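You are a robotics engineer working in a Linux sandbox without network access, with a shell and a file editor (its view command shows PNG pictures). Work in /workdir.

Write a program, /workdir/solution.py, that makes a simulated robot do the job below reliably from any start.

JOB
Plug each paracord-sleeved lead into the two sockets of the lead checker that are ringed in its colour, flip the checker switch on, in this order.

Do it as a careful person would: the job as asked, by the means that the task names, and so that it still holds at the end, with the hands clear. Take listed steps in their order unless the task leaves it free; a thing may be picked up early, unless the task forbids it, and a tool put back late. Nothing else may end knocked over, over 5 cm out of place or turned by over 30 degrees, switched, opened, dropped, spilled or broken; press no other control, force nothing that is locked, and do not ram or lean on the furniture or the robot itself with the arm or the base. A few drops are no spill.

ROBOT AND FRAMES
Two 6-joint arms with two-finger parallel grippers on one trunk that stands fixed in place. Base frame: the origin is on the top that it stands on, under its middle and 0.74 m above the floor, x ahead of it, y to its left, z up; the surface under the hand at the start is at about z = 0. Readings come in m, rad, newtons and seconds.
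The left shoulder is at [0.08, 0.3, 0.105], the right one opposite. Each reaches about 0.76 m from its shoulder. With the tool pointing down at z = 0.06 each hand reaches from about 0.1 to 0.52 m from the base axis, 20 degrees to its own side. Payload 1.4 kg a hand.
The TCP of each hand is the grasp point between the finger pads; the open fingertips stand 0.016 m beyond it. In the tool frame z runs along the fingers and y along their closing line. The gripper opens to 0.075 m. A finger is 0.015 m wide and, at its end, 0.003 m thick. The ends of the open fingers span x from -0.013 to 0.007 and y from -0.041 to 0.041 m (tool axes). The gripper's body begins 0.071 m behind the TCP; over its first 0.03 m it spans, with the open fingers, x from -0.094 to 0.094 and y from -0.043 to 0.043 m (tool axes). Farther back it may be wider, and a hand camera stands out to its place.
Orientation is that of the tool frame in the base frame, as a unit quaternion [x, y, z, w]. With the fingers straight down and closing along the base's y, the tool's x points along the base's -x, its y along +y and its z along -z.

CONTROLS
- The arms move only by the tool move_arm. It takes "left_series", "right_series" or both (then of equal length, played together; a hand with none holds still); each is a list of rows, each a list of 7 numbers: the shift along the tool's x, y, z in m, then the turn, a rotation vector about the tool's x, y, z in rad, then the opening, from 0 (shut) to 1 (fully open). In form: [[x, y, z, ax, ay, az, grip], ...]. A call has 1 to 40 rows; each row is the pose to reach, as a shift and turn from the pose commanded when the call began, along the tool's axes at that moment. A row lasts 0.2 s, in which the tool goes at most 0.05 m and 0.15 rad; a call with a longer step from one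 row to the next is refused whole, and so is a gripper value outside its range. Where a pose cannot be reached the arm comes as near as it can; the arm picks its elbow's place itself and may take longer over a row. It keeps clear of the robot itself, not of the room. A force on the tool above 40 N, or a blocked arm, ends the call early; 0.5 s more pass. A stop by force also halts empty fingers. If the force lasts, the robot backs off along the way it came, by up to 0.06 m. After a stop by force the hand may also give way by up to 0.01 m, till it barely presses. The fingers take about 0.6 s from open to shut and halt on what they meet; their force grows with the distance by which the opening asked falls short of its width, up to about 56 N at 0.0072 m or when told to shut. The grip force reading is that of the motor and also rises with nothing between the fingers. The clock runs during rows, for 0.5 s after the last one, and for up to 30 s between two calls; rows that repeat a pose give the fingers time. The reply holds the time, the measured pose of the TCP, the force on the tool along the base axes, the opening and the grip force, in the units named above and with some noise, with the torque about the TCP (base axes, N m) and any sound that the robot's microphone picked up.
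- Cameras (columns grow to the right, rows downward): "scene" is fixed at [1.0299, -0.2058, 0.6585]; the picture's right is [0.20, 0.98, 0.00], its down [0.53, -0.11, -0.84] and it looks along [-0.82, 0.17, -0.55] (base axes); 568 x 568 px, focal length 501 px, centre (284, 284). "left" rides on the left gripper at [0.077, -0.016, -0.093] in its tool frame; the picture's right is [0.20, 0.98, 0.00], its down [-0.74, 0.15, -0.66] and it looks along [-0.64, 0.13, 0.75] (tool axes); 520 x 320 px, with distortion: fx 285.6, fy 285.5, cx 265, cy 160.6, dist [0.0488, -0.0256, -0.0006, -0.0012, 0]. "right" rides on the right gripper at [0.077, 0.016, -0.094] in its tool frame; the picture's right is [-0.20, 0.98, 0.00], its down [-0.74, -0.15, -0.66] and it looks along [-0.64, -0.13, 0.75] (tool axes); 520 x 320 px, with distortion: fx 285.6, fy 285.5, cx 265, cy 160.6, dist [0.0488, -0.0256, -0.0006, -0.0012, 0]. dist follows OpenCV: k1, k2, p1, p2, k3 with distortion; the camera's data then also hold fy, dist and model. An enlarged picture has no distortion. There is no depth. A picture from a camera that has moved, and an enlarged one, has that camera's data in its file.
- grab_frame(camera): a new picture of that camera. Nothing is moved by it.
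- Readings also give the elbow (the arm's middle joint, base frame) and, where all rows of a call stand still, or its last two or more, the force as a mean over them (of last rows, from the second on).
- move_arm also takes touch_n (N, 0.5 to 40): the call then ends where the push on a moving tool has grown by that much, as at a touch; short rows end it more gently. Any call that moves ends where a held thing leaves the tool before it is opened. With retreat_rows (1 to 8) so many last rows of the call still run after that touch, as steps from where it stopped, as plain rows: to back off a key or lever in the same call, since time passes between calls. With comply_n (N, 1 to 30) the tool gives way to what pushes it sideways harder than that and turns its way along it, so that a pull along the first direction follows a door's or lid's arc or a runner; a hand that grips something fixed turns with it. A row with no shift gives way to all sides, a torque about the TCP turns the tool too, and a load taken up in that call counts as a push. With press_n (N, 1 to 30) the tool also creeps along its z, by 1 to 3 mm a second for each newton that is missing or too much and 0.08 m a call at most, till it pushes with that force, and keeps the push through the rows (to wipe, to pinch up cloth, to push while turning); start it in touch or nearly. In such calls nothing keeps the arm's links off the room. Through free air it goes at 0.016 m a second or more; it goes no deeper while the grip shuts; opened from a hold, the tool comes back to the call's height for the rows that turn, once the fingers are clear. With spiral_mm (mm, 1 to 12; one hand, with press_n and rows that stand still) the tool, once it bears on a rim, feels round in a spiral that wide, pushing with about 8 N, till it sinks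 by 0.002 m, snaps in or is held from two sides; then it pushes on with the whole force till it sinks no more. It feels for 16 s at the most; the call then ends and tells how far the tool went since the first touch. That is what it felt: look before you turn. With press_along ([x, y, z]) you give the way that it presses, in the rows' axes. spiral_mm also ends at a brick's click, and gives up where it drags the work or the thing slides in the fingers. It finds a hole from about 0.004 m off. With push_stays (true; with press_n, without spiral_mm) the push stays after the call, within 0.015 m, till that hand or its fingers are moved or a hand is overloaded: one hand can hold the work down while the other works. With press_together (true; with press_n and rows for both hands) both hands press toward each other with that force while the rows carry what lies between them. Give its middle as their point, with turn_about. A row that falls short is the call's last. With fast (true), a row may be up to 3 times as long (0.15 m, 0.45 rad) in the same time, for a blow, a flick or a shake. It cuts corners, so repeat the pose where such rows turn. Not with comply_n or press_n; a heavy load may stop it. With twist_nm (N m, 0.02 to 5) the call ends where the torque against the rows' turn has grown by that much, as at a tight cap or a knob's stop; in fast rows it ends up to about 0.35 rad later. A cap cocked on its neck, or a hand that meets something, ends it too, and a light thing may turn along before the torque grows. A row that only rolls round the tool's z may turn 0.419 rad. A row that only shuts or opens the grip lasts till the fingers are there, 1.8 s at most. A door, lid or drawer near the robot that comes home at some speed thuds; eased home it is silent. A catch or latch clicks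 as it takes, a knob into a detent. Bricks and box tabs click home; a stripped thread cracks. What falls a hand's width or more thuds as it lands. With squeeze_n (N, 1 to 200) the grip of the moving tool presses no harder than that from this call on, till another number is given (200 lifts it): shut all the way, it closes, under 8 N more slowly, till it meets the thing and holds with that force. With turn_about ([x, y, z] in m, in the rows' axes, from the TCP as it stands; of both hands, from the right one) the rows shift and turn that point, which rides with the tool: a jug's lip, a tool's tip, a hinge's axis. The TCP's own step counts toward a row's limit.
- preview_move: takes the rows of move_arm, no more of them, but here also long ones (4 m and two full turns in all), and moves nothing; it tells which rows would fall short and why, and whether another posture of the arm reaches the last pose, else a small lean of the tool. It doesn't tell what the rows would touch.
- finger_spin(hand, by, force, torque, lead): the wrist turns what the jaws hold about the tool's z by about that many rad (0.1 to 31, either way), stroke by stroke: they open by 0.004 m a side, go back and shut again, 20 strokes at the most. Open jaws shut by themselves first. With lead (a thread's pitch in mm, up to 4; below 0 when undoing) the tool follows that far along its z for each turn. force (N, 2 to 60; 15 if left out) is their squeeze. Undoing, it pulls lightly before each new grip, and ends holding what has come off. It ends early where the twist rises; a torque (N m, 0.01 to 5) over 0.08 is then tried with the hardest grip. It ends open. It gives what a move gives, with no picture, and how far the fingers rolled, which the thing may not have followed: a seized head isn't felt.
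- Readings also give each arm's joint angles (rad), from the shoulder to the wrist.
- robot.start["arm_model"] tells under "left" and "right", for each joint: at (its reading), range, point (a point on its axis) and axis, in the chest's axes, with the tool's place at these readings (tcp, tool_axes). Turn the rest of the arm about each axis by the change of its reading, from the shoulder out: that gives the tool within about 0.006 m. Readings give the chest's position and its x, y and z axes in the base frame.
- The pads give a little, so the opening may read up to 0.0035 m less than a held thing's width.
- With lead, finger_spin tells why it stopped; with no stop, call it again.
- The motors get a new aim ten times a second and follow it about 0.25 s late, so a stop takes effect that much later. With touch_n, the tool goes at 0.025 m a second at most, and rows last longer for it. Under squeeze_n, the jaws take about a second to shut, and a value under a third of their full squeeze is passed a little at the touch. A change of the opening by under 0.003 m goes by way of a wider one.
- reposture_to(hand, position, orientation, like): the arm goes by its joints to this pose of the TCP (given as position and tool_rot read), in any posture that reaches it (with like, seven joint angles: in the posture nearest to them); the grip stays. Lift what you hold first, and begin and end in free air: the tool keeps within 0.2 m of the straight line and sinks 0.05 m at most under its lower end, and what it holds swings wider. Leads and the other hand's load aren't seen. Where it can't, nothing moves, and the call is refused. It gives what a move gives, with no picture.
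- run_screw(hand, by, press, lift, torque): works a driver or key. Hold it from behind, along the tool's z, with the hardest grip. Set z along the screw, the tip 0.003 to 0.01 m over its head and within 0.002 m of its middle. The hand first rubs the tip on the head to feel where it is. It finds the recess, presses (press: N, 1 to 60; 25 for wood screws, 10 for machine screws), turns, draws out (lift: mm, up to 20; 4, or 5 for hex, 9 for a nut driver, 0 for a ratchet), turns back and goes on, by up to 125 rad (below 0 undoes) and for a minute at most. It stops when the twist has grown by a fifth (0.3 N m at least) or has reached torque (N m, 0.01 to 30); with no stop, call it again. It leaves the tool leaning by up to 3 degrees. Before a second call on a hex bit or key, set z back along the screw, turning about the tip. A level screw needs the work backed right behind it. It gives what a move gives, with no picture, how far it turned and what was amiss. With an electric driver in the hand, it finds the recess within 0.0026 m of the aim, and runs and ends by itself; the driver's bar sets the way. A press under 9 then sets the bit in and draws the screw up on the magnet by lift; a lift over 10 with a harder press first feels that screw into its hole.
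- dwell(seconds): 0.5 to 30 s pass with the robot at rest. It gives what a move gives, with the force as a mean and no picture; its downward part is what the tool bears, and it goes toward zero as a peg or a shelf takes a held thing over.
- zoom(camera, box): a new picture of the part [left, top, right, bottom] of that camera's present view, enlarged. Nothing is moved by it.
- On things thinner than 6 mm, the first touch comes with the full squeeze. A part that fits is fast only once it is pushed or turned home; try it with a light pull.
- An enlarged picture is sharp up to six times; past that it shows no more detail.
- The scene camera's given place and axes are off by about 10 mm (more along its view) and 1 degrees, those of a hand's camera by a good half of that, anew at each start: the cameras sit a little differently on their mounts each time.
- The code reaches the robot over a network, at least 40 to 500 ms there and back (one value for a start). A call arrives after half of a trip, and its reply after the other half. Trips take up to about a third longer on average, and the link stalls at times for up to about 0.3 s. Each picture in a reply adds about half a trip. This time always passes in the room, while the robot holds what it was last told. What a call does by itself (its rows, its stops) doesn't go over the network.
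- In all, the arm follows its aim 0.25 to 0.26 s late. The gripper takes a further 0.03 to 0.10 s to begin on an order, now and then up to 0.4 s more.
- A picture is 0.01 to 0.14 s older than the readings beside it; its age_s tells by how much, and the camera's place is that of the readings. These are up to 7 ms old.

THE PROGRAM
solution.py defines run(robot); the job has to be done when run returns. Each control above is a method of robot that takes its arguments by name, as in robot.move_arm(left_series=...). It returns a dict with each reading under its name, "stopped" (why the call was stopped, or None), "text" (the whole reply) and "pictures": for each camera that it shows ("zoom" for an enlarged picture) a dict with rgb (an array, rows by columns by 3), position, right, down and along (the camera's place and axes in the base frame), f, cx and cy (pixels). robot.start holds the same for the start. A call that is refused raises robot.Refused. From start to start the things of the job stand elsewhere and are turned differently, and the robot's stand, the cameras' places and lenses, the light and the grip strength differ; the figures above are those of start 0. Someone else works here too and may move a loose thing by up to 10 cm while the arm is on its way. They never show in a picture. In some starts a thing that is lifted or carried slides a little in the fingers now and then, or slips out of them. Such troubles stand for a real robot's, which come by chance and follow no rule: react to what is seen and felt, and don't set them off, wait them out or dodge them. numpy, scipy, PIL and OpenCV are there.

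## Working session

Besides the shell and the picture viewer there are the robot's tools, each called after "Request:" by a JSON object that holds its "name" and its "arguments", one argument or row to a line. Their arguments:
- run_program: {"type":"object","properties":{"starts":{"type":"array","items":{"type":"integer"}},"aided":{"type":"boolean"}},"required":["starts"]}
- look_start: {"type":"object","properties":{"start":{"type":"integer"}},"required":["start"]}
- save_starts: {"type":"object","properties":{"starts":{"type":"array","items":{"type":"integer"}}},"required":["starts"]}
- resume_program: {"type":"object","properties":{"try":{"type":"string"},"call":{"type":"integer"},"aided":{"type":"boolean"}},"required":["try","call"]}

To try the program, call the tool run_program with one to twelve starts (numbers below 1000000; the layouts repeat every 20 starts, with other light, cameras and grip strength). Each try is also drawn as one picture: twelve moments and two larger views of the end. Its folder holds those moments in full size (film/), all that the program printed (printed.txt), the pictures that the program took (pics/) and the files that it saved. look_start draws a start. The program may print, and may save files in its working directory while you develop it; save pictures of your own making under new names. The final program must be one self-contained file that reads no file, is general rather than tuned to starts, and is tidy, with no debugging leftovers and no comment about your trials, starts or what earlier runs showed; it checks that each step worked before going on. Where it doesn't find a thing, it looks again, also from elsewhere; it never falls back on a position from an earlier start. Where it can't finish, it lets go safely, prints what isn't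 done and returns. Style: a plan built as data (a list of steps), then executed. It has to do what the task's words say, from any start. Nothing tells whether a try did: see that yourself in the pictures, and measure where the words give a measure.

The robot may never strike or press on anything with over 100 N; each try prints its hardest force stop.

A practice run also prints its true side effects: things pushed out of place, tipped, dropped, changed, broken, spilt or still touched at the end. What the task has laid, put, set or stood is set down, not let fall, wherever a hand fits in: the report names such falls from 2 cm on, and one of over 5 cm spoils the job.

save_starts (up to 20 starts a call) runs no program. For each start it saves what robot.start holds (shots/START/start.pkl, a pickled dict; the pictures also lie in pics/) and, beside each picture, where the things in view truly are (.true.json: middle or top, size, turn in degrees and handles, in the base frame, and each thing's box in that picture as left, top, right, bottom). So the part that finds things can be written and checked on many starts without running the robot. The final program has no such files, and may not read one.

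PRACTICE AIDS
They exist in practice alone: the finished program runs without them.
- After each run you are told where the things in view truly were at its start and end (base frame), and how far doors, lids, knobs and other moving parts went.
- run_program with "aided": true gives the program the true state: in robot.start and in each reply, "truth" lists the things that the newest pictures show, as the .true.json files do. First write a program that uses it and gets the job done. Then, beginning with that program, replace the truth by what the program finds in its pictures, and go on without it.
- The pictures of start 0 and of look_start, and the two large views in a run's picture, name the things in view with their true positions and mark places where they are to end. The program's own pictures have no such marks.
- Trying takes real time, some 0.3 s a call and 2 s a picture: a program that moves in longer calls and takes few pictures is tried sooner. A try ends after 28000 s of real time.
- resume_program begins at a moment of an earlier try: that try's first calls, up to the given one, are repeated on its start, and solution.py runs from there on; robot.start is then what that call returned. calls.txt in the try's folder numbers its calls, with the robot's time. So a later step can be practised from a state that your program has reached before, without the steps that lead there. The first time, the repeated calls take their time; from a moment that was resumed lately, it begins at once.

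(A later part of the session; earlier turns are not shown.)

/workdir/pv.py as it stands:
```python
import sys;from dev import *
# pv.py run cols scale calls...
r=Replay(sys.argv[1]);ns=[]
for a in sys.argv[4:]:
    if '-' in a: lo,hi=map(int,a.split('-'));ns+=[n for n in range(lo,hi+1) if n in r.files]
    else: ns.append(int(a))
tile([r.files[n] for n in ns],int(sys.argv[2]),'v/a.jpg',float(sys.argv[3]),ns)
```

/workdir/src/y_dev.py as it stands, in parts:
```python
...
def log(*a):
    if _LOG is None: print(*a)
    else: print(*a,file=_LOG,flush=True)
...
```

Request:
{"name": "run_program", "arguments": {
  "starts": [0,2,3],
  "aided": true
}}

```text
start 0: the program ran to its end; ended at 1038 s after 570 calls; force stops 0; side effects: none; picture: runs/010_start0/film.png
truly, at the start (base frame, m): yellow lead middle [0.479, 0.184, 0.003]; yellow plug middle [0.356, 0.229, 0.008], turned 60.0 degrees; yellow plug middle [0.378, 0.267, 0.008], turned 60.0 degrees; teal lead middle [0.39, 0.31, 0.003]; teal plug middle [0.279, 0.257, 0.006], turned 106.0 degrees; teal plug middle [0.267, 0.299, 0.006], turned 106.0 degrees; red lead middle [0.339, -0.386, 0.003]; red plug middle [0.233, -0.463, 0.008], turned 117.0 degrees; red plug middle [0.213, -0.424, 0.008], turned 117.0 degrees; purple lead middle [0.496, -0.055, 0.003]; purple plug middle [0.52, -0.184, 0.008], turned -180.0 degrees; purple plug middle [0.476, -0.184, 0.008], turned -180.0 degrees; green lead middle [0.447, -0.231, 0.003]; green plug middle [0.323, -0.229, 0.006], turned 79.0 degrees; green plug middle [0.332, -0.186, 0.006], turned 79.0 degrees; checker switch middle [0.225, -0.013, 0.079], slid to 0.0 (shut 0.0, open 0.018)
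truly, at the end (base frame, m): yellow lead middle [0.365, -0.083, 0.021]; yellow plug middle [0.255, -0.211, 0.034], turned 91.0 degrees; yellow plug middle [0.255, 0.033, 0.034], turned 90.0 degrees; teal lead middle [0.347, -0.018, 0.025]; teal plug middle [0.263, -0.174, 0.034], turned 92.0 degrees; teal plug middle [0.263, 0.14, 0.034], turned 88.0 degrees; red lead middle [0.367, -0.017, 0.023]; red plug middle [0.255, -0.139, 0.034], turned 90.0 degrees; red plug middle [0.255, 0.105, 0.034], turned 90.0 degrees; purple lead middle [0.381, -0.053, 0.014]; purple plug middle [0.255, -0.103, 0.034], turned 90.0 degrees; purple plug middle [0.255, -0.003, 0.034], turned 90.0 degrees; green lead middle [0.373, -0.018, 0.025]; green plug middle [0.263, -0.067, 0.034], turned 90.0 degrees; green plug middle [0.263, 0.069, 0.034], turned 89.0 degrees; checker switch middle [0.225, -0.013, 0.079], slid to 0.0 (shut 0.0, open 0.018)
truly, parts that move: checker switch slides from 0 (shut) to 18 (open) mm: 0 at the start, 0 to 0 on the way, 0 at the end
filled 10

start 2: the program ran to its end; ended at 708 s after 576 calls; force stops 0; side effects: none; picture: runs/010_start2/film.png
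truly, at the start (base frame, m): yellow lead middle [0.371, 0.379, 0.006]; yellow plug middle [0.252, 0.322, 0.008], turned 108.0 degrees; yellow plug middle [0.242, 0.364, 0.008], turned 105.0 degrees; teal lead middle [0.452, 0.383, 0.003]; teal plug middle [0.334, 0.412, 0.006], turned 66.0 degrees; teal plug middle [0.35, 0.453, 0.006], turned 66.0 degrees; red lead middle [0.413, -0.247, 0.003]; red plug middle [0.315, -0.335, 0.008], turned 122.0 degrees; red plug middle [0.292, -0.298, 0.008], turned 122.0 degrees; purple lead middle [0.403, 0.137, 0.003]; purple plug middle [0.459, 0.019, 0.008], turned -164.0 degrees; purple plug middle [0.417, 0.007, 0.008], turned -164.0 degrees; green lead middle [0.525, -0.053, 0.003]; green plug middle [0.435, -0.137, 0.006], turned 123.0 degrees; green plug middle [0.411, -0.1, 0.006], turned 123.0 degrees; checker switch middle [0.275, 0.087, 0.079], slid to 0.0 (shut 0.0, open 0.018)
truly, at the end (base frame, m): yellow lead middle [0.415, 0.018, 0.024]; yellow plug middle [0.305, -0.111, 0.034], turned 91.0 degrees; teal lead middle [0.459, -0.03, 0.024]; teal plug middle [0.424, 0.101, 0.006], turned -84.0 degrees; teal plug middle [0.313, -0.075, 0.034], turned 90.0 degrees; red lead middle [0.417, 0.083, 0.025]; red plug middle [0.305, -0.039, 0.034], turned 91.0 degrees; red plug middle [0.305, 0.205, 0.034], turned 90.0 degrees; purple lead middle [0.431, 0.046, 0.017]; purple plug middle [0.305, -0.003, 0.034], turned 90.0 degrees; green lead middle [0.423, 0.082, 0.028]; green plug middle [0.313, 0.033, 0.034], turned 90.0 degrees
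truly, parts that move: checker switch slides from 0 (shut) to 18 (open) mm: 0 at the start, 0 to 0 on the way, 0 at the end
FAILED teal a teal socket is still empty (the teal plug is no longer where it was)
filled 9

start 3: the program ran to its end; ended at 1186 s after 759 calls; force stops 3, the hardest at 53 N; side effects: lt green lead out is still touched; lt teal lead is still touched; picture: runs/010_start3/film.png
truly, at the start (base frame, m): yellow lead middle [0.487, 0.047, 0.007]; yellow plug middle [0.363, 0.087, 0.007], turned 64.0 degrees; yellow plug middle [0.383, 0.127, 0.008], turned 61.0 degrees; teal lead middle [0.403, 0.242, 0.003]; teal plug middle [0.287, 0.202, 0.006], turned 99.0 degrees; teal plug middle [0.28, 0.246, 0.006], turned 99.0 degrees; red lead middle [0.439, -0.429, 0.005]; red plug middle [0.305, -0.44, 0.008], turned 85.0 degrees; red plug middle [0.317, -0.41, 0.008], turned 97.0 degrees; purple lead middle [0.504, 0.032, 0.005]; purple plug middle [0.502, -0.099, 0.007], turned 171.0 degrees; purple plug middle [0.46, -0.09, 0.007], turned 166.0 degrees; green lead middle [0.391, -0.362, 0.005]; green plug middle [0.279, -0.32, 0.006], turned 57.0 degrees; green plug middle [0.294, -0.283, 0.006], turned 60.0 degrees; checker switch middle [0.225, -0.013, 0.079], slid to 0.0 (shut 0.0, open 0.018)
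truly, at the end (base frame, m): yellow lead middle [0.366, -0.092, 0.036]; yellow plug middle [0.255, -0.211, 0.034], turned 91.0 degrees; yellow plug middle [0.255, 0.033, 0.034], turned 90.0 degrees; teal lead middle [0.31, -0.038, 0.09]; teal plug middle [0.259, -0.127, 0.058], turned 89.0 degrees; teal plug middle [0.264, 0.135, 0.034], turned 74.0 degrees; red lead middle [0.406, -0.061, 0.018]; red plug middle [0.474, -0.171, 0.008], turned 31.0 degrees; red plug middle [0.427, -0.185, 0.008], turned 3.0 degrees; purple lead middle [0.329, 0.0, 0.015]; purple plug middle [0.255, -0.103, 0.034], turned 91.0 degrees; purple plug middle [0.255, -0.003, 0.034], turned 90.0 degrees; green lead middle [0.362, -0.043, 0.069]; green plug middle [0.303, -0.145, 0.128], turned 81.0 degrees; green plug middle [0.263, 0.069, 0.035], turned 90.0 degrees; checker switch middle [0.225, -0.013, 0.079], slid to 0.0 (shut 0.0, open 0.018)
truly, parts that move: checker switch slides from 0 (shut) to 18 (open) mm: 0 at the start, 0 to 0 on the way, 0 at the end
FAILED green the right arm stopped early (stopped in row 5 (right hand): the force on the tool passed its limit at 45 N (the readings are from after the stop); the commanded pose is now the measured one)
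FAILED red the right arm stopped early (stopped in row 7 (right hand): the force on the tool passed its limit at 53 N (the readings are from after the stop); the commanded pose is now the measured one)
filled 7
```

```bash
cd /workdir; ls runs | tail -4; cut -c1-220 runs/010_start0/log.txt | head -150
```

```text
009_start0
010_start0
010_start2
010_start3
77-77 t202 lead_order() -> (purple, green, yellow, teal, red)
SAVED cal at call 77
77-85 t202 find_loose(purple) -> (<purple c[ 269.3 -138.5    7.5] yaw -90.4 up -1.1 s1.00>, <purple c[ 225.2 -138.8    7.5] yaw -90.7 up -1.0 s1.00>)
85-93 t202 find_loose(purple) -> (<purple c[ 269.3 -138.5    7.5] yaw -90.3 up -1.1 s1.00>, <purple c[ 225.2 -138.8    7.5] yaw -90.6 up -1.0 s1.00>)
85-93 t202 choose(5) -> (R, <purple c[ 225.2 -138.8    7.5] yaw -90.6 up -1.0 s1.00>, (0, 0, 0, 0.002))
94-95 t226 spot_plug(R, <purple c[ 225.2 -138.8    7.5] yaw -90.6 up -1.0 s1.00>, 0.05) -> (<purple c[ 225.7 -138.5    7.5] yaw -89.6 up 0.0 s0.89>, view)
96-97 t229 spot_plug(R, <purple c[ 225.7 -138.5    7.5] yaw -89.6 up 0.0 s0.89>, 0.034) -> (<purple c[ 226.6 -138.3    9.5] yaw -89.7 up 2.0 s0.89>, view)
93-97 t229 approach(R, <purple c[ 225.2 -138.8    7.5] yaw -90.6 up -1.0 s1.00>, (0, 0, 0, 0.002), 5) -> (<purple c[ 226.6 -138.3    9.5] yaw -89.7 up 2.0 s0.89>, (0, 0, 0, 0.002))
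100-101 t236 check_hold(R) -> None <purple c[3.3 0.1 9.7] yaw 0.1 up -2.7 s0.79> w 13.6
97-101 t236 pick(R, <purple c[ 226.6 -138.3    9.5] yaw -89.7 up 2.0 s0.89>, (0, 0, 0, 0.002)) -> None
102-103 t241 check_hold(R) -> None <purple c[ 3.1  0.  10. ] yaw -0.3 up -2.6 s0.72> w 13.6
105-105 t246 feel(R, 5) -> (2.56, [-9.6  0.1  1.5])
105-105 t246 feel(R, 5) -> (2.56, [-9.6  0.1  1.5])
106-106 t248 feel(R, 5) -> (2.6, [-11.9   0.3   1.5])
107-107 t249 feel(R, 5) -> (2.85, [-12.2   0.4   1.3])
108-108 t251 feel(R, 5) -> (4.8, [-12.9   0.7   1.3])
109-109 t252 feel(R, 5) -> (6.25, [-16.    0.7   1.1])
110-110 t254 feel(R, 5) -> (6.25, [-16.6   0.7   1.2])
111-111 t255 feel(R, 5) -> (8.3, [-16.5   1.6   0.8])
112-112 t257 feel(R, 5) -> (10.5, [-16.4   2.4   0.7])
113-113 t258 feel(R, 5) -> (12.9, [-17.    2.2   0.2])
114-114 t260 feel(R, 5) -> (15.1, [-17.5   2.9   0.1])
  [115] {'heard': 'snap'}
115-115 t261 feel(R, 5) -> (15.9, [-26.4   2.5   0.5])
105-116 t263 slide(R, 5, f, 1, f) -> True
116-116 t263 feel(R, 5) -> (-0.965, [-28.3  -0.4   1.7])
117-117 t265 feel(R, 5) -> (-4.21, [-28.5  -1.2   1.5])
103-118 t267 insert(R, 5, 0) -> True
101-118 t267 deliver(R, 5) -> True
118-120 t271 let_go(R) -> None
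121-122 t274 seated_gap(5) -> (-0.000467, 0.395)
122-130 t274 find_loose(purple) -> (<purple c[ 264.6 -136.5    7.5] yaw -75.2 up -0.4 s0.91>)
122-130 t274 choose(3) -> (R, <purple c[ 264.6 -136.5    7.5] yaw -75.2 up -0.4 s0.91>, (0, 0, 0, 0.002))
131-132 t285 spot_plug(R, <purple c[ 264.6 -136.5    7.5] yaw -75.2 up -0.4 s0.91>, 0.05) -> (<purple c[ 265.1 -135.3    7.5] yaw -74.8 up -0.0 s0.89>, view)
133-134 t288 spot_plug(R, <purple c[ 265.1 -135.3    7.5] yaw -74.8 up -0.0 s0.89>, 0.034) -> (<purple c[ 265.5 -136.9    9.5] yaw -75.1 up 1.8 s0.89>, view)
130-134 t288 approach(R, <purple c[ 264.6 -136.5    7.5] yaw -75.2 up -0.4 s0.91>, (0, 0, 0, 0.002), 3) -> (<purple c[ 265.5 -136.9    9.5] yaw -75.1 up 1.8 s0.89>, (0, 0, 0, 0.002))
137-138 t294 check_hold(R) -> None <purple c[ 2.6 -0.   9.7] yaw 0.1 up -2.2 s0.78> w 13.5
134-138 t294 pick(R, <purple c[ 265.5 -136.9    9.5] yaw -75.1 up 1.8 s0.89>, (0, 0, 0, 0.002)) -> None
139-140 t300 check_hold(R) -> None <purple c[ 2.4 -0.1  9.9] yaw -0.3 up -2.1 s0.72> w 13.5
142-142 t306 feel(R, 3) -> (4.09, [-1.   0.2  0. ])
144-144 t311 feel(R, 3) -> (2.69, [-8.7  0.2  1.3])
144-144 t311 feel(R, 3) -> (2.69, [-8.7  0.2  1.3])
145-145 t313 feel(R, 3) -> (2.89, [-11.    0.5   1.3])
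146-146 t314 feel(R, 3) -> (2.84, [-11.3   0.6   1.4])
147-147 t316 feel(R, 3) -> (4.69, [-11.3   0.7   1.2])
148-148 t317 feel(R, 3) -> (5.82, [-15.8   0.8   0.9])
149-149 t318 feel(R, 3) -> (5.92, [-17.    1.    0.8])
150-150 t320 feel(R, 3) -> (8.11, [-15.9   1.6   0.1])
151-151 t322 feel(R, 3) -> (10.5, [-15.    2.3  -0. ])
152-152 t323 feel(R, 3) -> (12.9, [-15.6   2.6  -0.4])
153-153 t324 feel(R, 3) -> (14.1, [-22.9   2.4   0. ])
  [154] {'heard': 'snap'}
154-154 t326 feel(R, 3) -> (14.2, [-25.9   2.4  -0.3])
144-155 t328 slide(R, 3, f, 1, f) -> True
155-155 t328 feel(R, 3) -> (-0.536, [-28.4  -0.6   1.3])
156-156 t330 feel(R, 3) -> (-4.54, [-29.4  -1.5   1.5])
140-157 t332 insert(R, 3, 0) -> True
138-157 t332 deliver(R, 3) -> True
157-159 t336 let_go(R) -> None
160-161 t339 seated_gap(3) -> (-0.000547, 0.421)
SAVED purple at call 161
161-169 t339 find_loose(green) -> (<green c[  84.2 -151.3    6. ] yaw 169.8 up -0.3 s0.86>, <green c[  75.7 -194.4    6. ] yaw 169.7 up -0.6 s0.84>)
169-177 t339 find_loose(green) -> (<green c[  84.3 -151.3    6. ] yaw 169.7 up -0.3 s0.86>, <green c[  75.8 -194.5    6. ] yaw 169.4 up -0.4 s0.84>)
169-177 t339 choose(7) -> (R, <green c[  84.3 -151.3    6. ] yaw 169.7 up -0.3 s0.86>, (0, 0, 0, 0.002))
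178-179 t353 spot_plug(R, <green c[  84.3 -151.3    6. ] yaw 169.7 up -0.3 s0.86>, 0.05) -> (<green c[  84.9 -151.5    6. ] yaw 168.8 up 0.0 s0.89>, view)
180-181 t356 spot_plug(R, <green c[  84.9 -151.5    6. ] yaw 168.8 up 0.0 s0.89>, 0.034) -> (<green c[  85.1 -151.8    6. ] yaw 168.7 up -0.0 s0.87>, view)
177-181 t356 approach(R, <green c[  84.3 -151.3    6. ] yaw 169.7 up -0.3 s0.86>, (0, 0, 0, 0.002), 7) -> (<green c[  85.1 -151.8    6. ] yaw 168.7 up -0.0 s0.87>, (0, 0, 0, 0.002))
184-185 t362 check_hold(R) -> None <green c[ 1.1  0.1 11.7] yaw -2.3 up 1.0 s0.84> w 10.6
181-185 t362 pick(R, <green c[  85.1 -151.8    6. ] yaw 168.7 up -0.0 s0.87>, (0, 0, 0, 0.002)) -> None
186-187 t368 check_hold(R) -> None <green c[ 1.1 -0.  11.8] yaw -0.5 up 0.8 s0.76> w 10.6
189-189 t374 feel(R, 7) -> (3.69, [-2.6  0.3 -0.6])
189-189 t374 feel(R, 7) -> (3.69, [-2.6  0.3 -0.6])
190-190 t375 feel(R, 7) -> (3.12, [-6.9  0.4 -0.8])
191-191 t377 feel(R, 7) -> (3.11, [-7.9  0.3 -1. ])
192-192 t378 feel(R, 7) -> (5.26, [-8.3  0.7 -1.5])
193-193 t380 feel(R, 7) -> (7.32, [-8.1  1.1 -1.5])
194-194 t381 feel(R, 7) -> (9.24, [-8.5  1.5 -1.1])
195-195 t383 feel(R, 7) -> (11.6, [-8.8  2.  -1.7])
  [196] {'heard': 'snap'}
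196-196 t384 feel(R, 7) -> (13.4, [-12.1   2.3  -1.5])
189-197 t386 slide(R, 7, f, 1, f) -> True
197-197 t386 feel(R, 7) -> (-0.384, [-13.5   0.1  -0.4])
198-198 t388 feel(R, 7) -> (-3.64, [-11.1  -1.3  -0.8])
187-199 t390 insert(R, 7, 0) -> True
185-199 t390 deliver(R, 7) -> True
199-201 t394 let_go(R) -> None
202-203 t398 seated_gap(7) -> (0.000335, 0.526)
203-211 t398 find_loose(green) -> (<green c[ 125.5 -124.6    6. ] yaw -135.4 up -0.7 s0.92>)
203-211 t398 choose(4) -> (R, <green c[ 125.5 -124.6    6. ] yaw -135.4 up -0.7 s0.92>, (0, 0, 0, 0.002))
212-213 t408 spot_plug(R, <green c[ 125.5 -124.6    6. ] yaw -135.4 up -0.7 s0.92>, 0.05) -> (<green c[ 126.5 -125.3    6. ] yaw -134.5 up 0.0 s0.92>, view)
214-215 t410 spot_plug(R, <green c[ 126.5 -125.3    6. ] yaw -134.5 up 0.0 s0.92>, 0.034) -> (<green c[ 127.2 -124.9    6. ] yaw -134.6 up -0.0 s0.88>, view)
211-215 t410 approach(R, <green c[ 125.5 -124.6    6. ] yaw -135.4 up -0.7 s0.92>, (0, 0, 0, 0.002), 4) -> (<green c[ 127.2 -124.9    6. ] yaw -134.6 up -0.0 s0.88>, (0, 0, 0, 0.002))
218-219 t417 check_hold(R) -> None <green c[-0.7 -0.1 12.5] yaw -0.1 up 0.4 s0.74> w 10.9
215-219 t417 pick(R, <green c[ 127.2 -124.9    6. ] yaw -134.6 up -0.0 s0.88>, (0, 0, 0, 0.002)) -> None
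220-221 t421 check_hold(R) -> None <green c[-1.9 -0.2 14.4] yaw -4.0 up 6.4 s0.58> w 10.9
223-223 t428 feel(R, 4) -> (5.02, [ 2.5 -0.9 -1.7])
225-225 t434 feel(R, 4) -> (4.77, [ 2.3 -0.2 -0.8])
227-227 t439 feel(R, 4) -> (4.58, [ 2.  -0.3  0.3])
229-229 t444 feel(R, 4) -> (5.06, [ 2.2  0.4 -0.8])
231-231 t450 feel(R, 4) -> (4.7, [2.  0.5 0.6])
233-233 t455 feel(R, 4) -> (4.84, [ 2.1 -2.5 -0. ])
235-235 t460 feel(R, 4) -> (4.94, [ 1.9 -0.6  0.6])
237-237 t466 feel(R, 4) -> (4.88, [ 2.3  1.  -1.2])
221-238 t469 insert(R, 4, 0) -> False
239-240 t471 check_hold(R) -> None <green c[-1.9 -0.2 14.4] yaw -4.0 up 6.5 s0.55> w 10.9
242-242 t478 feel(R, 4) -> (4.62, [ 2.  -1.5 -1.2])
244-244 t483 feel(R, 4) -> (4.71, [ 2.4 -1.  -0.7])
246-246 t488 feel(R, 4) -> (4.71, [ 2.1 -0.1 -0.6])
248-248 t494 feel(R, 4) -> (4.88, [ 2.2 -0.9 -0.4])
250-250 t499 feel(R, 4) -> (4.77, [ 2.1 -0.5 -0.1])
252-252 t504 feel(R, 4) -> (4.56, [2.  0.7 0.4])
254-254 t510 feel(R, 4) -> (5.19, [ 2.4 -0.7  0.1])
256-256 t515 feel(R, 4) -> (4.62, [ 2.2  1.5 -1.4])
240-257 t518 insert(R, 4, 0) -> False
258-259 t520 check_hold(R) -> None <green c[-2.  -0.2 14.4] yaw -4.0 up 6.5 s0.55> w 10.9
261-261 t527 feel(R, 4) -> (4.71, [ 2.  -2.  -0.8])
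263-263 t532 feel(R, 4) -> (4.97, [ 2.3 -1.7 -1.8])
265-265 t538 feel(R, 4) -> (4.66, [ 2.3 -0.6 -0.9])
267-267 t543 feel(R, 4) -> (4.83, [ 1.8  0.2 -0.3])
269-269 t548 feel(R, 4) -> (4.81, [ 2.7 -0.6  0.6])
271-271 t554 feel(R, 4) -> (4.76, [ 1.7  1.  -0.2])
273-273 t559 feel(R, 4) -> (5.16, [ 2.3 -0.5  1.2])
275-275 t564 feel(R, 4) -> (4.9, [2.1 1.  0.4])
259-276 t567 insert(R, 4, 0) -> False
219-276 t567 deliver(R, 4) -> False
278-280 t576 let_go(R) -> None
276-280 t576 put_down(R, 4) -> None
280-289 t579 find_loose(green) -> (<green c[ 90.6 -30.8   6. ] yaw -141.9 up -0.4 s0.89>)
280-289 t579 choose(4) -> (L, <green c[ 90.6 -30.8   6. ] yaw -141.9 up -0.4 s0.89>, (0, 0, 0, 0.002))
290-291 t588 spot_plug(L, <green c[ 90.6 -30.8   6. ] yaw -141.9 up -0.4 s0.89>, 0.05) -> (<green c[ 92.  -32.3   7.4] yaw -146.1 up -4.3 s0.92>, view)
292-293 t591 spot_plug(L, <green c[ 92.  -32.3   7.4] yaw -146.1 up -4.3 s0.92>, 0.034) -> (<green c[ 92.2 -32.6   7.8] yaw -146.4 up -5.4 s0.92>, view)
289-293 t591 approach(L, <green c[ 90.6 -30.8   6. ] yaw -141.9 up -0.4 s0.89>, (0, 0, 0, 0.002), 4) -> (<green c[ 92.2 -32.6   7.8] yaw -146.4 up -5.4 s0.92>, (0, 0, 0, 0.002))
296-297 t597 check_hold(L) -> None <green c[ 2.3 -0.2 11.1] yaw 0.4 up 5.6 s0.77> w 10.9
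293-297 t597 pick(L, <green c[ 92.2 -32.6   7.8] yaw -146.4 up -5.4 s0.92>, (0, 0, 0, 0.002)) -> None
298-299 t601 check_hold(L) -> None <green c[ 2.3  0.2 11.1] yaw -2.8 up 5.8 s0.66> w 10.9
301-301 t607 feel(L, 4) -> (4.11, [-0.3  1.5 -1. ])
303-303 t612 feel(L, 4) -> (4.71, [-0.1  1.4 -2.1])
305-305 t617 feel(L, 4) -> (4.16, [-0.4  1.8 -0.9])
307-307 t622 feel(L, 4) -> (4.19, [-0.6  1.  -0.6])
309-309 t628 feel(L, 4) -> (4.69, [-0.4  0.8 -1.4])
311-311 t633 feel(L, 4) -> (4.63, [-0.5  1.  -0.8])
313-313 t638 feel(L, 4) -> (4.18, [-0.3  1.4 -0.3])
315-315 t643 feel(L, 4) -> (3.86, [-3.5 -1.6 -0.1])
315-315 t643 feel(L, 4) -> (3.86, [-3.5 -1.6 -0.1])
316-316 t645 feel(L, 4) -> (3.97, [-7.5 -1.7 -0.4])
317-317 t646 feel(L, 4) -> (4.17, [-7.9 -1.8 -0.8])
318-318 t648 feel(L, 4) -> (6.38, [-7.9 -1.8 -1. ])
319-319 t649 feel(L, 4) -> (8.78, [-7.9 -2.2 -1.6])
320-320 t650 feel(L, 4) -> (10.7, [-8.7 -2.5 -1.5])
  [321] {'heard': 'snap'}
```

View /workdir/runs/010_start0/film.png

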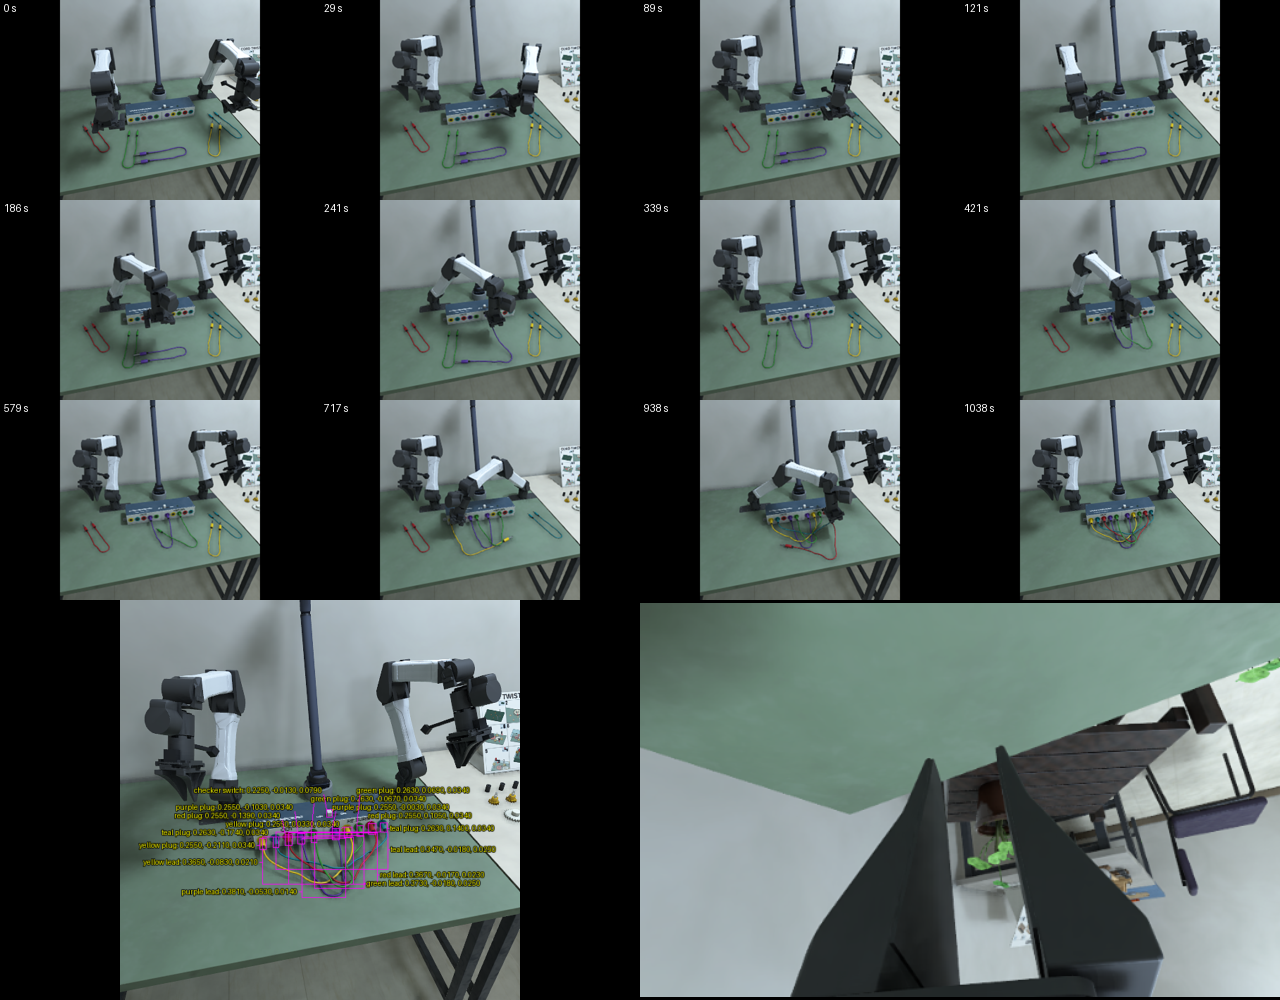

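```bash
cd /workdir; cat > lg.py <<'E'
import sys,re,glob
# lg.py run [lo hi] : compact log
f=glob.glob(f'/workdir/runs/{sys.argv[1]}/log.txt')[0];lo,hi=(int(sys.argv[2]),int(sys.argv[3])) if len(sys.argv)>3 else (0,1e9)
out=[];n=0;feels=[]
def sh(s):
    s=re.sub(r'\[\s+','[',s);s=re.sub(r'\s+',' ',s);s=s.replace(' ]',']').replace('. ',' ').replace('.]',']').replace('-> None ','').replace(' yaw ',' y').replace(' up ',' u');return s
for l in open(f):
    m=re.match(r'(\d+)-(\d+) (t\d+ )?(\w+)(.*)',l)
    if m: n=int(m[2])
    if not lo<=n<=hi: continue
    if not m:
        if 'snap' not in l: out.append('\n'+sh(l)[:200])
        continue
    name,rest=m[4],m[5];res=rest.split('->')[-1]
    if 'SETBACK' in rest: out.append(f'\n  !!{n} {name} '+rest.split('SETBACK')[1][:110]);continue
    if name=='choose': out.append(f'\n{n} {m[3]}S'+sh(rest))
    elif name=='check_hold': out.append(f' |{n} h'+sh(re.sub(r'<\w+ c','',res.replace('None',''))))
    elif name=='feel':
        if not feels or n-feels[-1][0]>1: feels.append((n,res))
        else: feels[-1]=(n,feels[-1][1])
    elif name=='insert': out.append(f' |{n} INS{res} x{len(feels)}');feels=[]
    elif name in('put_down','recover','seated_gap'): out.append(f' |{n} {name}{sh(res)}')
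    elif name in('approach',): out.append(f' |{n} app'+sh(re.sub(r'<\w+ c','',res)))
    elif name not in('find_loose','spot_plug','pick','slide','deliver','let_go'): out.append(f' |{n} {name}'+sh(rest)[:150])
print(''.join(out))
E
python3 lg.py 010_start0 322 999; python3 lg.py 010_start2
```

```text
 |324 INS True x1 |328 seated_gap (0.000619, 0.566)
SAVED green at call 328 
344 t665 S(0) -> (L, <yellow c[115.3 258.7 7.5] y149.8 u-0.9 s0.90>, (0, 0, 0, 0.002)) |348 app ([114.6 258.8 7.5] y150.3 u0.0 s0.88>, (0, 0, 0, 0.002)) |352 h [0.2 -0.3 9.5] y0.2 u-0.7 s0.78> w 13.4 |354 h [0.1 -0.2 9.5] y-0.1 u-1.4 s0.66> w 13.4 |370 INS True x2 |374 seated_gap (-0.000325, 0.447)
382 t738 S(6) -> (L, <yellow c[184.4 85.1 7.5] y110.9 u-0.8 s0.94>, (0, 0, 0, 0.002)) |386 app ([187.8 83.1 7.5] y110.1 u-0.0 s0.89>, (0, 0, 0, 0.002)) |390 h [-0 0.1 10.2] y-1.0 u-9.1 s0.77> w 13.8 |392 h [-0.1 -0.1 10.2] y0.2 u-9.9 s0.64> w 13.8 |406 INS True x1 |410 seated_gap (-0.000455, 0.421)
SAVED yellow at call 410 
426 t795 S(1) -> (L, <teal c[31.7 292.3 6] y-164.4 u-0.5 s0.83>, (0, 0, 0, 0.002)) |430 app ([31.5 291.8 6] y-164.4 u0.0 s0.88>, (0, 0, 0, 0.002)) |434 h [-0.2 -0.2 11.1] y0.1 u0.1 s0.79> w 10.3 |436 h [-0.3 -0.2 11.2] y-0.2 u-0.3 s0.73> w 10.3 |447 INS True x1 |451 seated_gap (0.000382, 0.447)
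459 t855 S(9) -> (L, <teal c[152.4 80.5 6] y130.1 u-0.2 s0.83>, (0, 0, 0, 0.002)) |463 app ([151.7 80.4 6] y130.9 u-0.0 s0.92>, (0, 0, 0, 0.002)) |467 h [1.1 0 11.7] y-2.0 u-0.5 s0.77> w 10.5 |469 h [1.1 0.3 11.9] y-3.0 u-1.5 s0.65> w 10.5 |481 INS True x1 |485 seated_gap (0.000232, 0.368)
SAVED teal at call 485 
501 t907 S(8) -> (R, <red c[-27.3 -384.1 7.5] y-154.0 u-0.9 s0.92>, (0, 0, 0, 0.002)) |505 app ([-28.1 -384 7.5] y-153.3 u0.0 s0.75>, (0, 0, 0, 0.002)) |509 h [0.1 0.1 11.1] y0.3 u-1.7 s0.67> w 13.5 |511 h [-0.5 -0.1 11.8] y0.1 u-1.2 s0.72> w 13.6 |527 INS True x1 |531 seated_gap (-0.000578, 0.368)
539 t975 S(2) -> (R, <red c[184.8 -105 7.4] y-111.7 u1.4 s0.96>, (0, 0, 0, 0.008)) |543 app ([186.1 -104.9 7.5] y-113.4 u-0.0 s0.87>, (0, 0, 0, 0.002)) |547 h [-0.2 -0.1 10.3] y-0.7 u0.8 s0.78> w 13.9 |549 h [-0.2 -0.1 10.2] y-0.7 u0.7 s0.67> w 13.9 |566 INS True x2 |570 seated_gap (-0.000654, 0.474)
SAVED red at call 570 
real 1117.3536567687988 cpu 82.176510018 
 |77 lead_order() -> (purple, green, yellow, red, teal)
SAVED cal at call 77 
93 t157 S(5) -> (R, <purple c[113.9 -48.6 7.5] y-72.0 u1.1 s0.96>, (0, 0, -0.0698, 0.002)) |97 app ([114.2 -48.5 7.5] y-74.2 u0.0 s0.87>, (0, 0, -0.0698, 0.002)) |101 h [1.4 -0.4 11.5] y0.5 u-4.5 s0.73> w 13.6 |103 h [1.4 -0.4 11.6] y0.3 u-5.1 s0.65> w 13.6 |117 INS True x1 |121 seated_gap (-0.00059, 0.289)
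129 t216 S(3) -> (L, <purple c[137 -80.6 7.5] y-119.8 u0.2 s0.95>, (0, 0, 0, 0.008)) |133 app ([136.9 -81.3 7.5] y-119.8 u0.0 s0.83>, (0, 0, 0, 0.002)) |137 h [1.9 0 9.2] y-0.4 u-1.0 s0.68> w 13.4 |139 h [1.8 -0 9.3] y-0.7 u-1.5 s0.62> w 13.4 |155 INS True x1 |159 seated_gap (-0.000469, 0.303)
SAVED purple at call 159 
175 t264 S(7) -> (R, <green c[112.8 -163.6 6] y-148.2 u-0.6 s0.92>, (0, 0, 0, 0.002)) |179 app ([111.8 -163.6 6] y-147.2 u0.0 s0.84>, (0, 0, 0, 0.002)) |183 h [0.8 -0.2 12] y0.0 u-0.9 s0.65> w 10.4 |185 h [0.8 -0.2 12.1] y0.2 u-1.4 s0.71> w 10.4 |196 INS True x1 |200 seated_gap (0.000181, 0.461)
208 t311 S(4) -> (R, <green c[163.5 -111.9 6] y-126.6 u-0.7 s0.93>, (0, 0, -0.14, 0.002)) |212 app ([164.3 -112.1 6] y-125.2 u0.0 s0.89>, (0, 0, -0.14, 0.002)) |216 h [0.8 -0.2 12.1] y-0.0 u-8.9 s0.74> w 10.7 |218 h [0.7 -0 12.1] y-1.2 u-8.6 s0.68> w 10.7 |229 INS True x1 |233 seated_gap (0.00031, 0.447)
SAVED green at call 233 
249 t352 S(0) -> (L, <yellow c[-38.5 260.5 7.5] y-163.4 u-0.9 s0.94>, (0, 0, 0, 0.008)) |253 app ([-38.1 260.1 7.5] y-162.3 u0.0 s0.84>, (0, 0, 0, 0.002)) |257 h [0.8 0.1 10.6] y-0.3 u-0.9 s0.72> w 13.7 |259 h [0.7 0.1 10.7] y-0.4 u-1.3 s0.64> w 13.7 |275 INS True x1 |279 seated_gap (-0.000172, 0.368)
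287 t406 S(6) -> (L, <yellow c[61.8 112.6 7.5] y131.7 u-0.9 s0.88>, (0, 0, 0, 0.005)) |291 app ([61.7 113.2 7.5] y130.5 u0.0 s0.67>, (0, 0, 0.0698, 0.002))
  !!293 pick  the fingers did not close on the yellow plug |295 recover None
304 t424 S(6) -> (L, <yellow c[76.4 127 7.5] y116.1 u-0.8 s0.94>, (0, 0, 0, 0.005)) |308 app ([76.7 128.3 7.5] y115.1 u0.0 s0.88>, (0, 0, 0, 0.002)) |312 h [-2.8 0 12.6] y0.2 u-0.3 s0.69> w 13.8 |314 h [-2.9 0 12.7] y0.4 u-1.1 s0.56> w 13.8 |330 INS True x1 |334 seated_gap (-0.000709, 0.382)
SAVED yellow at call 334 
350 t472 S(8) -> (R, <red c[0.5 -356.9 7.5] y-148.9 u-1.0 s0.94>, (0, 0, -0.0698, 0.002)) |354 app ([0.6 -357.4 7.5] y-148.3 u0.0 s0.80>, (0, 0, 0, 0.002)) |358 h [0.4 -0.3 10.3] y0.4 u-1.1 s0.66> w 13.5 |360 h [0.4 -0.3 10.4] y0.6 u-1.4 s0.68> w 13.5 |375 INS True x1 |379 seated_gap (-0.00045, 0.342)
387 t525 S(2) -> (R, <red c[174.2 -112.7 7.5] y-118.6 u0.0 s0.95>, (0, 0, -0.209, 0.008)) |391 app ([174.5 -112.6 7.5] y-118.6 u0.0 s0.86>, (0, 0, -0.209, 0.002)) |395 h [1.3 -0.2 12.2] y0.1 u-12.6 s0.65> w 13.6 |397 h [1.3 -0.2 12.3] y0.1 u-12.9 s0.54> w 13.6 |410 INS True x1 |414 seated_gap (-0.000533, 0.355)
SAVED red at call 414 
430 t569 S(1) -> (L, <teal c[165.2 168 6] y122.8 u-0.5 s0.84>, (0, 0, 0, 0.002)) |434 app ([164.7 170.1 6] y122.8 u0.0 s0.87>, (0, 0, 0, 0.002)) |438 h [0.9 0.1 12.9] y-0.6 u-0.5 s0.67> w 10.6 |440 h [0.9 0.1 13] y-0.2 u-1.1 s0.64> w 10.6 |453 INS True x1 |457 seated_gap (0.000311, 0.263)
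465 t617 S(9) -> (L, <teal c[125.1 33.6 6] y127.5 u-0.2 s0.75>, (0, 0, 0, 0.008))
  !!468 spot_plug  the teal plug is no longer where it was
  !!468 approach  the teal plug is no longer where it was |468 recover None
477 t626 S(9) -> (L, <teal c[125.1 33.5 6] y127.5 u-0.3 s0.75>, (0, 0, 0, 0.008))
  !!480 spot_plug  the teal plug is no longer where it was
  !!480 approach  the teal plug is no longer where it was |480 recover None
489 t636 S(9) -> (L, <teal c[125.1 33.5 6] y127.4 u-0.2 s0.75>, (0, 0, 0, 0.008))
  !!492 spot_plug  the teal plug is no longer where it was
  !!492 approach  the teal plug is no longer where it was |492 recover None
501 t646 S(9) -> (L, <teal c[125.1 33.5 6] y127.4 u-0.3 s0.75>, (0, 0, 0, 0.008))
  !!504 spot_plug  the teal plug is no longer where it was
  !!504 approach  the teal plug is no longer where it was |504 recover None
513 t655 S(9) -> (L, <teal c[125.1 33.5 6] y127.5 u-0.3 s0.75>, (0, 0, 0, 0.008))
  !!516 spot_plug  the teal plug is no longer where it was
  !!516 approach  the teal plug is no longer where it was |516 recover None
525 t664 S(9) -> (L, <teal c[125.1 33.5 6] y127.4 u-0.2 s0.75>, (0, 0, 0, 0.008))
  !!528 spot_plug  the teal plug is no longer where it was
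  !!528 approach  the teal plug is no longer where it was |528 recover None
537 t674 S(9) -> (L, <teal c[125.1 33.5 6] y127.5 u-0.2 s0.75>, (0, 0, 0, 0.008))
  !!540 spot_plug  the teal plug is no longer where it was
  !!540 approach  the teal plug is no longer where it was |540 recover None
549 t683 S(9) -> (L, <teal c[125.1 33.5 6] y127.6 u-0.3 s0.75>, (0, 0, 0, 0.008))
  !!552 spot_plug  the teal plug is no longer where it was
  !!552 approach  the teal plug is no longer where it was |552 recover None
561 t693 S(9) -> (L, <teal c[125.1 33.5 6] y127.4 u-0.3 s0.75>, (0, 0, 0, 0.008))
  !!564 spot_plug  the teal plug is no longer where it was
  !!564 approach  the teal plug is no longer where it was |564 recover None
573 t702 S(9) -> (L, <teal c[125.1 33.5 6] y127.5 u-0.2 s0.75>, (0, 0, 0, 0.008))
  !!576 spot_plug  the teal plug is no longer where it was
  !!576 approach  the teal plug is no longer where it was |576 recover None
FAILED teal a teal socket is still empty (the teal plug is no longer where it was) 
SAVED teal at call 576 
real 802.5395686626434 cpu 92.617385494 
```

```bash
cd /workdir; python3 lg.py 010_start3
```

```text
 |74 lead_order() -> (purple, yellow, teal, green, red)
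SAVED cal at call 74 
90 t185 S(5) -> (R, <purple c[211.3 -45.5 7.5] y-103.1 u0.4 s0.94>, (0, 0, 0, 0.002)) |94 app ([212 -45.5 7.5] y-103.9 u-0.0 s0.89>, (0, 0, 0, 0.002)) |98 h [0.1 -0.2 10.6] y-0.2 u0.5 s0.72> w 13.7 |100 h [0.9 0.5 9] y-4.0 u0.4 s0.47> w 13.7 |226 INS False x8 |228 h [0.7 0.6 9] y-4.1 u0.1 s0.47> w 13.7 |321 INS False x8 |323 h [0.7 0.6 9] y-4.1 u-0.1 s0.49> w 13.7 |412 INS False x8 |416 put_down None
425 t728 S(5) -> (L, <purple c[98.8 33.7 7.5] y-178.3 u-1.1 s0.91>, (0, 0, 0, 0.002)) |429 app ([98.5 33 7.5] y-178.8 u0.0 s0.88>, (0, 0, 0, 0.002)) |433 h [1.3 0.2 10.8] y-2.0 u-1.4 s0.59> w 13.6 |435 h [1.2 -0 10.8] y0.2 u-1.2 s0.63> w 13.6 |450 INS True x1 |454 seated_gap (-0.000208, 0.368)
462 t778 S(3) -> (R, <purple c[237.7 -115.9 7.5] y-81.4 u3.2 s0.98>, (0, 0, 0, 0.002)) |466 app ([238.6 -116.4 10.1] y-85.6 u3.1 s0.89>, (0, 0, 0, 0.002)) |470 h [2.9 0.1 10.4] y0.7 u-3.6 s0.75> w 13.6 |472 h [2.8 0.4 10.3] y-2.8 u-3.0 s0.51> w 13.7 |491 INS True x2 |495 seated_gap (-2.96e-05, 0.395)
SAVED purple at call 495 
511 t839 S(0) -> (L, <yellow c[99 156.9 7.5] y103.5 u4.2 s0.99>, (0, 0, 0, 0.002)) |515 app ([99 156.6 7.5] y107.0 u0.0 s0.89>, (0, 0, 0, 0.002)) |519 h [1.5 -0.1 11.1] y-0.2 u-0.5 s0.79> w 13.7 |521 h [1.4 -0.1 11] y0.2 u-0.7 s0.68> w 13.7 |536 INS True x1 |540 seated_gap (-0.000304, 0.5)
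548 t898 S(6) -> (L, <yellow c[123.1 11.2 7.5] y129.1 u-0.1 s0.82>, (0, 0, 0, -0.003)) |552 app ([124.1 11.1 7.5] y131.3 u-0.0 s0.68>, (0, 0, 0, 0.002)) |556 h [-0.4 -0.2 13.2] y-0.4 u1.7 s0.69> w 13.8 |558 h [-0.4 -0.1 13.3] y-0.0 u1.5 s0.43> w 13.7 |603 INS True x2 |607 seated_gap (-8.27e-05, 0.5)
SAVED yellow at call 607 
623 t994 S(1) -> (L, <teal c[39.2 237.5 6] y-170.1 u-0.2 s0.82>, (0, 0, 0, 0.002)) |627 app ([39.2 237.3 6] y-171.0 u0.0 s0.84>, (0, 0, 0, 0.002)) |631 h [1.7 -0 11.6] y0.3 u-0.7 s0.69> w 10.5 |633 h [1.6 -0 11.6] y0.1 u-1.0 s0.72> w 10.5 |647 INS True x1 |651 seated_gap (0.000394, 0.303)
659 t1050 S(9) -> (L, <teal c[149.8 17.1 6] y108.8 u2.9 s0.93>, (0, 0, 0, 0.002)) |663 app ([151.4 15.2 7.6] y114.0 u0.8 s0.92>, (0, 0, 0, 0.002)) |667 h [3.5 0.1 12.3] y0.0 u-0.1 s0.80> w 10.7 |669 h [3.6 0.1 12.2] y0.4 u-0.3 s0.73> w 10.7 |681 INS True x1 |685 seated_gap (0.000117, 0.25)
SAVED teal at call 685 
701 t1098 S(7) -> (R, <green c[46 -249.4 6] y150.6 u-0.3 s0.89>, (0, 0, 0, 0.002)) |705 app ([46.3 -249.1 6] y149.6 u-0.0 s0.91>, (0, 0, 0, 0.002)) |709 h [1.2 0.1 11.5] y-2.3 u0.4 s0.84> w 10.6 |711 h [1.1 0 11.7] y-0.4 u-0.4 s0.68> w 10.8 |722 INS True x1 |726 seated_gap (0.000172, 0.447)
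734 t1150 S(4) -> (R, <green c[32.8 -142.4 6] y-146.3 u-0.1 s0.59>, (0, 0, 0, 0.008))
  !!739 spot_plug  the green plug is no longer where it was
  !!739 approach  the green plug is no longer where it was |739 recover None
748 t1163 S(4) -> (R, <green c[32.9 -142.4 6] y-146.5 u0.0 s0.59>, (0, 0, 0, 0.008)) |752 app ([33.5 -142.6 6] y-145.2 u0.0 s0.30>, (0, -0.0698, 0.14, 0.002)) |756 h [1.4 0 13.8] y0.0 u8.0 s0.00> w 11.0
 [757] {'stopped': 'stopped in row 14 (right hand): the force on the tool passed its limit at 44 N (the readings are from after the stop); the commanded pose is now the measured one', 'stops so far': 
  !!757 put_down  the right arm stopped early (stopped in row 14 (right hand): the force on the tool passed its limit at 44 N (
 [758] {'stopped': 'stopped in row 5 (right hand): the force on the tool passed its limit at 45 N (the readings are from after the stop); the commanded pose is now the measured one', 'heard': 'pop', '
  !!758 put_down  the right arm stopped early (stopped in row 5 (right hand): the force on the tool passed its limit at 45 N (t
  !!758 recover  the right arm stopped early (stopped in row 5 (right hand): the force on the tool passed its limit at 45 N (t
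FAILED green the right arm stopped early (stopped in row 5 (right hand): the force on the tool passed its limit at 45 N (the readings are from after the stop); the commanded pose is now the measured o
SAVED green at call 758 
 [759] {'stopped': 'stopped in row 7 (right hand): the force on the tool passed its limit at 53 N (the readings are from after the stop); the commanded pose is now the measured one', 'stops so far': '
  !!759 find_loose  the right arm stopped early (stopped in row 7 (right hand): the force on the tool passed its limit at 53 N (t
FAILED red the right arm stopped early (stopped in row 7 (right hand): the force on the tool passed its limit at 53 N (the readings are from after the stop); the commanded pose is now the measured one
SAVED red at call 759 
real 1448.047176361084 cpu 78.365608652 
```

```bash
cd /workdir; sed -n 1,60p runs/010_start3/log.txt | grep -E "feel|slide|heard" | head -42 | cut -c1-90; python3 pv.py 010_start3 3 0.8 92-100 228 433 435
```

```text
102-102 t223 feel(R, 5) -> (3.45, [-5.5 -1.3 -0.7])
102-102 t223 feel(R, 5) -> (3.45, [-5.5 -1.3 -0.7])
103-103 t225 feel(R, 5) -> (3.39, [-9.6 -0.8 -1.3])
104-104 t226 feel(R, 5) -> (3.39, [-10.6  -0.6  -1.1])
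105-105 t227 feel(R, 5) -> (5.26, [-10.7  -0.3  -1.5])
106-106 t228 feel(R, 5) -> (7.23, [-10.7   0.3  -1.7])
107-107 t230 feel(R, 5) -> (9.32, [-11.5   0.6  -2.1])
108-108 t231 feel(R, 5) -> (10.9, [-14.5   1.1  -1.8])
109-109 t232 feel(R, 5) -> (11.3, [-16.    1.3  -1.8])
110-110 t234 feel(R, 5) -> (13.6, [-15.7   2.   -2.2])
111-111 t235 feel(R, 5) -> (16.3, [-15.    2.6  -2.6])
112-112 t236 feel(R, 5) -> (19.2, [-14.7   3.3  -2.7])
113-113 t238 feel(R, 5) -> (22.2, [-13.8   4.2  -2.8])
102-114 t240 slide(R, 5, f, 1, f) -> False
114-114 t240 feel(R, 5) -> (-0.139, [-16.   -1.9  -0.7])
114-114 t240 feel(R, 5) -> (-0.139, [-16.   -1.9  -0.7])
115-115 t242 feel(R, 5) -> (-0.284, [-15.6  -2.1  -0.6])
115-115 t242 feel(R, 5) -> (-0.284, [-15.6  -2.1  -0.6])
116-116 t243 feel(R, 5) -> (-1.88, [-15.7  -2.4  -0.5])
116-116 t243 feel(R, 5) -> (-1.88, [-15.7  -2.4  -0.5])
117-117 t244 feel(R, 5) -> (-3.88, [-15.8  -2.9  -0.3])
117-117 t244 feel(R, 5) -> (-3.88, [-15.8  -2.9  -0.3])
118-118 t246 feel(R, 5) -> (-5.78, [-16.3  -3.4  -0.2])
118-118 t246 feel(R, 5) -> (-5.78, [-16.3  -3.4  -0.2])
119-119 t247 feel(R, 5) -> (-8.17, [-16.4  -4.    0.4])
119-119 t247 feel(R, 5) -> (-8.17, [-16.4  -4.    0.4])
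120-120 t248 feel(R, 5) -> (-0.974, [23.3  8.2 -8.5])
120-120 t248 feel(R, 5) -> (-0.974, [23.3  8.2 -8.5])
120-120 t248 feel(R, 5) -> (-0.974, [23.3  8.2 -8.5])
114-121 t250 slide(R, 5, f, -1, f) -> True
123-123 t255 feel(R, 5) -> (3.43, [-5.3 -1.1  0.1])
125-125 t260 feel(R, 5) -> (3.54, [-5.7 -1.1  0.3])
127-127 t265 feel(R, 5) -> (2.82, [-8.3 -1.4 -0. ])
127-127 t265 feel(R, 5) -> (2.82, [-8.3 -1.4 -0. ])
128-128 t267 feel(R, 5) -> (3.05, [-10.2  -1.1  -0.4])
129-129 t268 feel(R, 5) -> (4.83, [-10.9  -0.3  -0.5])
130-130 t269 feel(R, 5) -> (6.96, [-11.2   0.1  -1.1])
131-131 t271 feel(R, 5) -> (9.47, [-11.    0.8  -1.4])
132-132 t272 feel(R, 5) -> (11.7, [-13.7   1.5  -1.5])
133-133 t273 feel(R, 5) -> (12.5, [-15.4   1.5  -1.6])
134-134 t274 feel(R, 5) -> (15, [-15.4   2.5  -1.7])
135-135 t276 feel(R, 5) -> (17.7, [-14.7   3.   -1.9])
```

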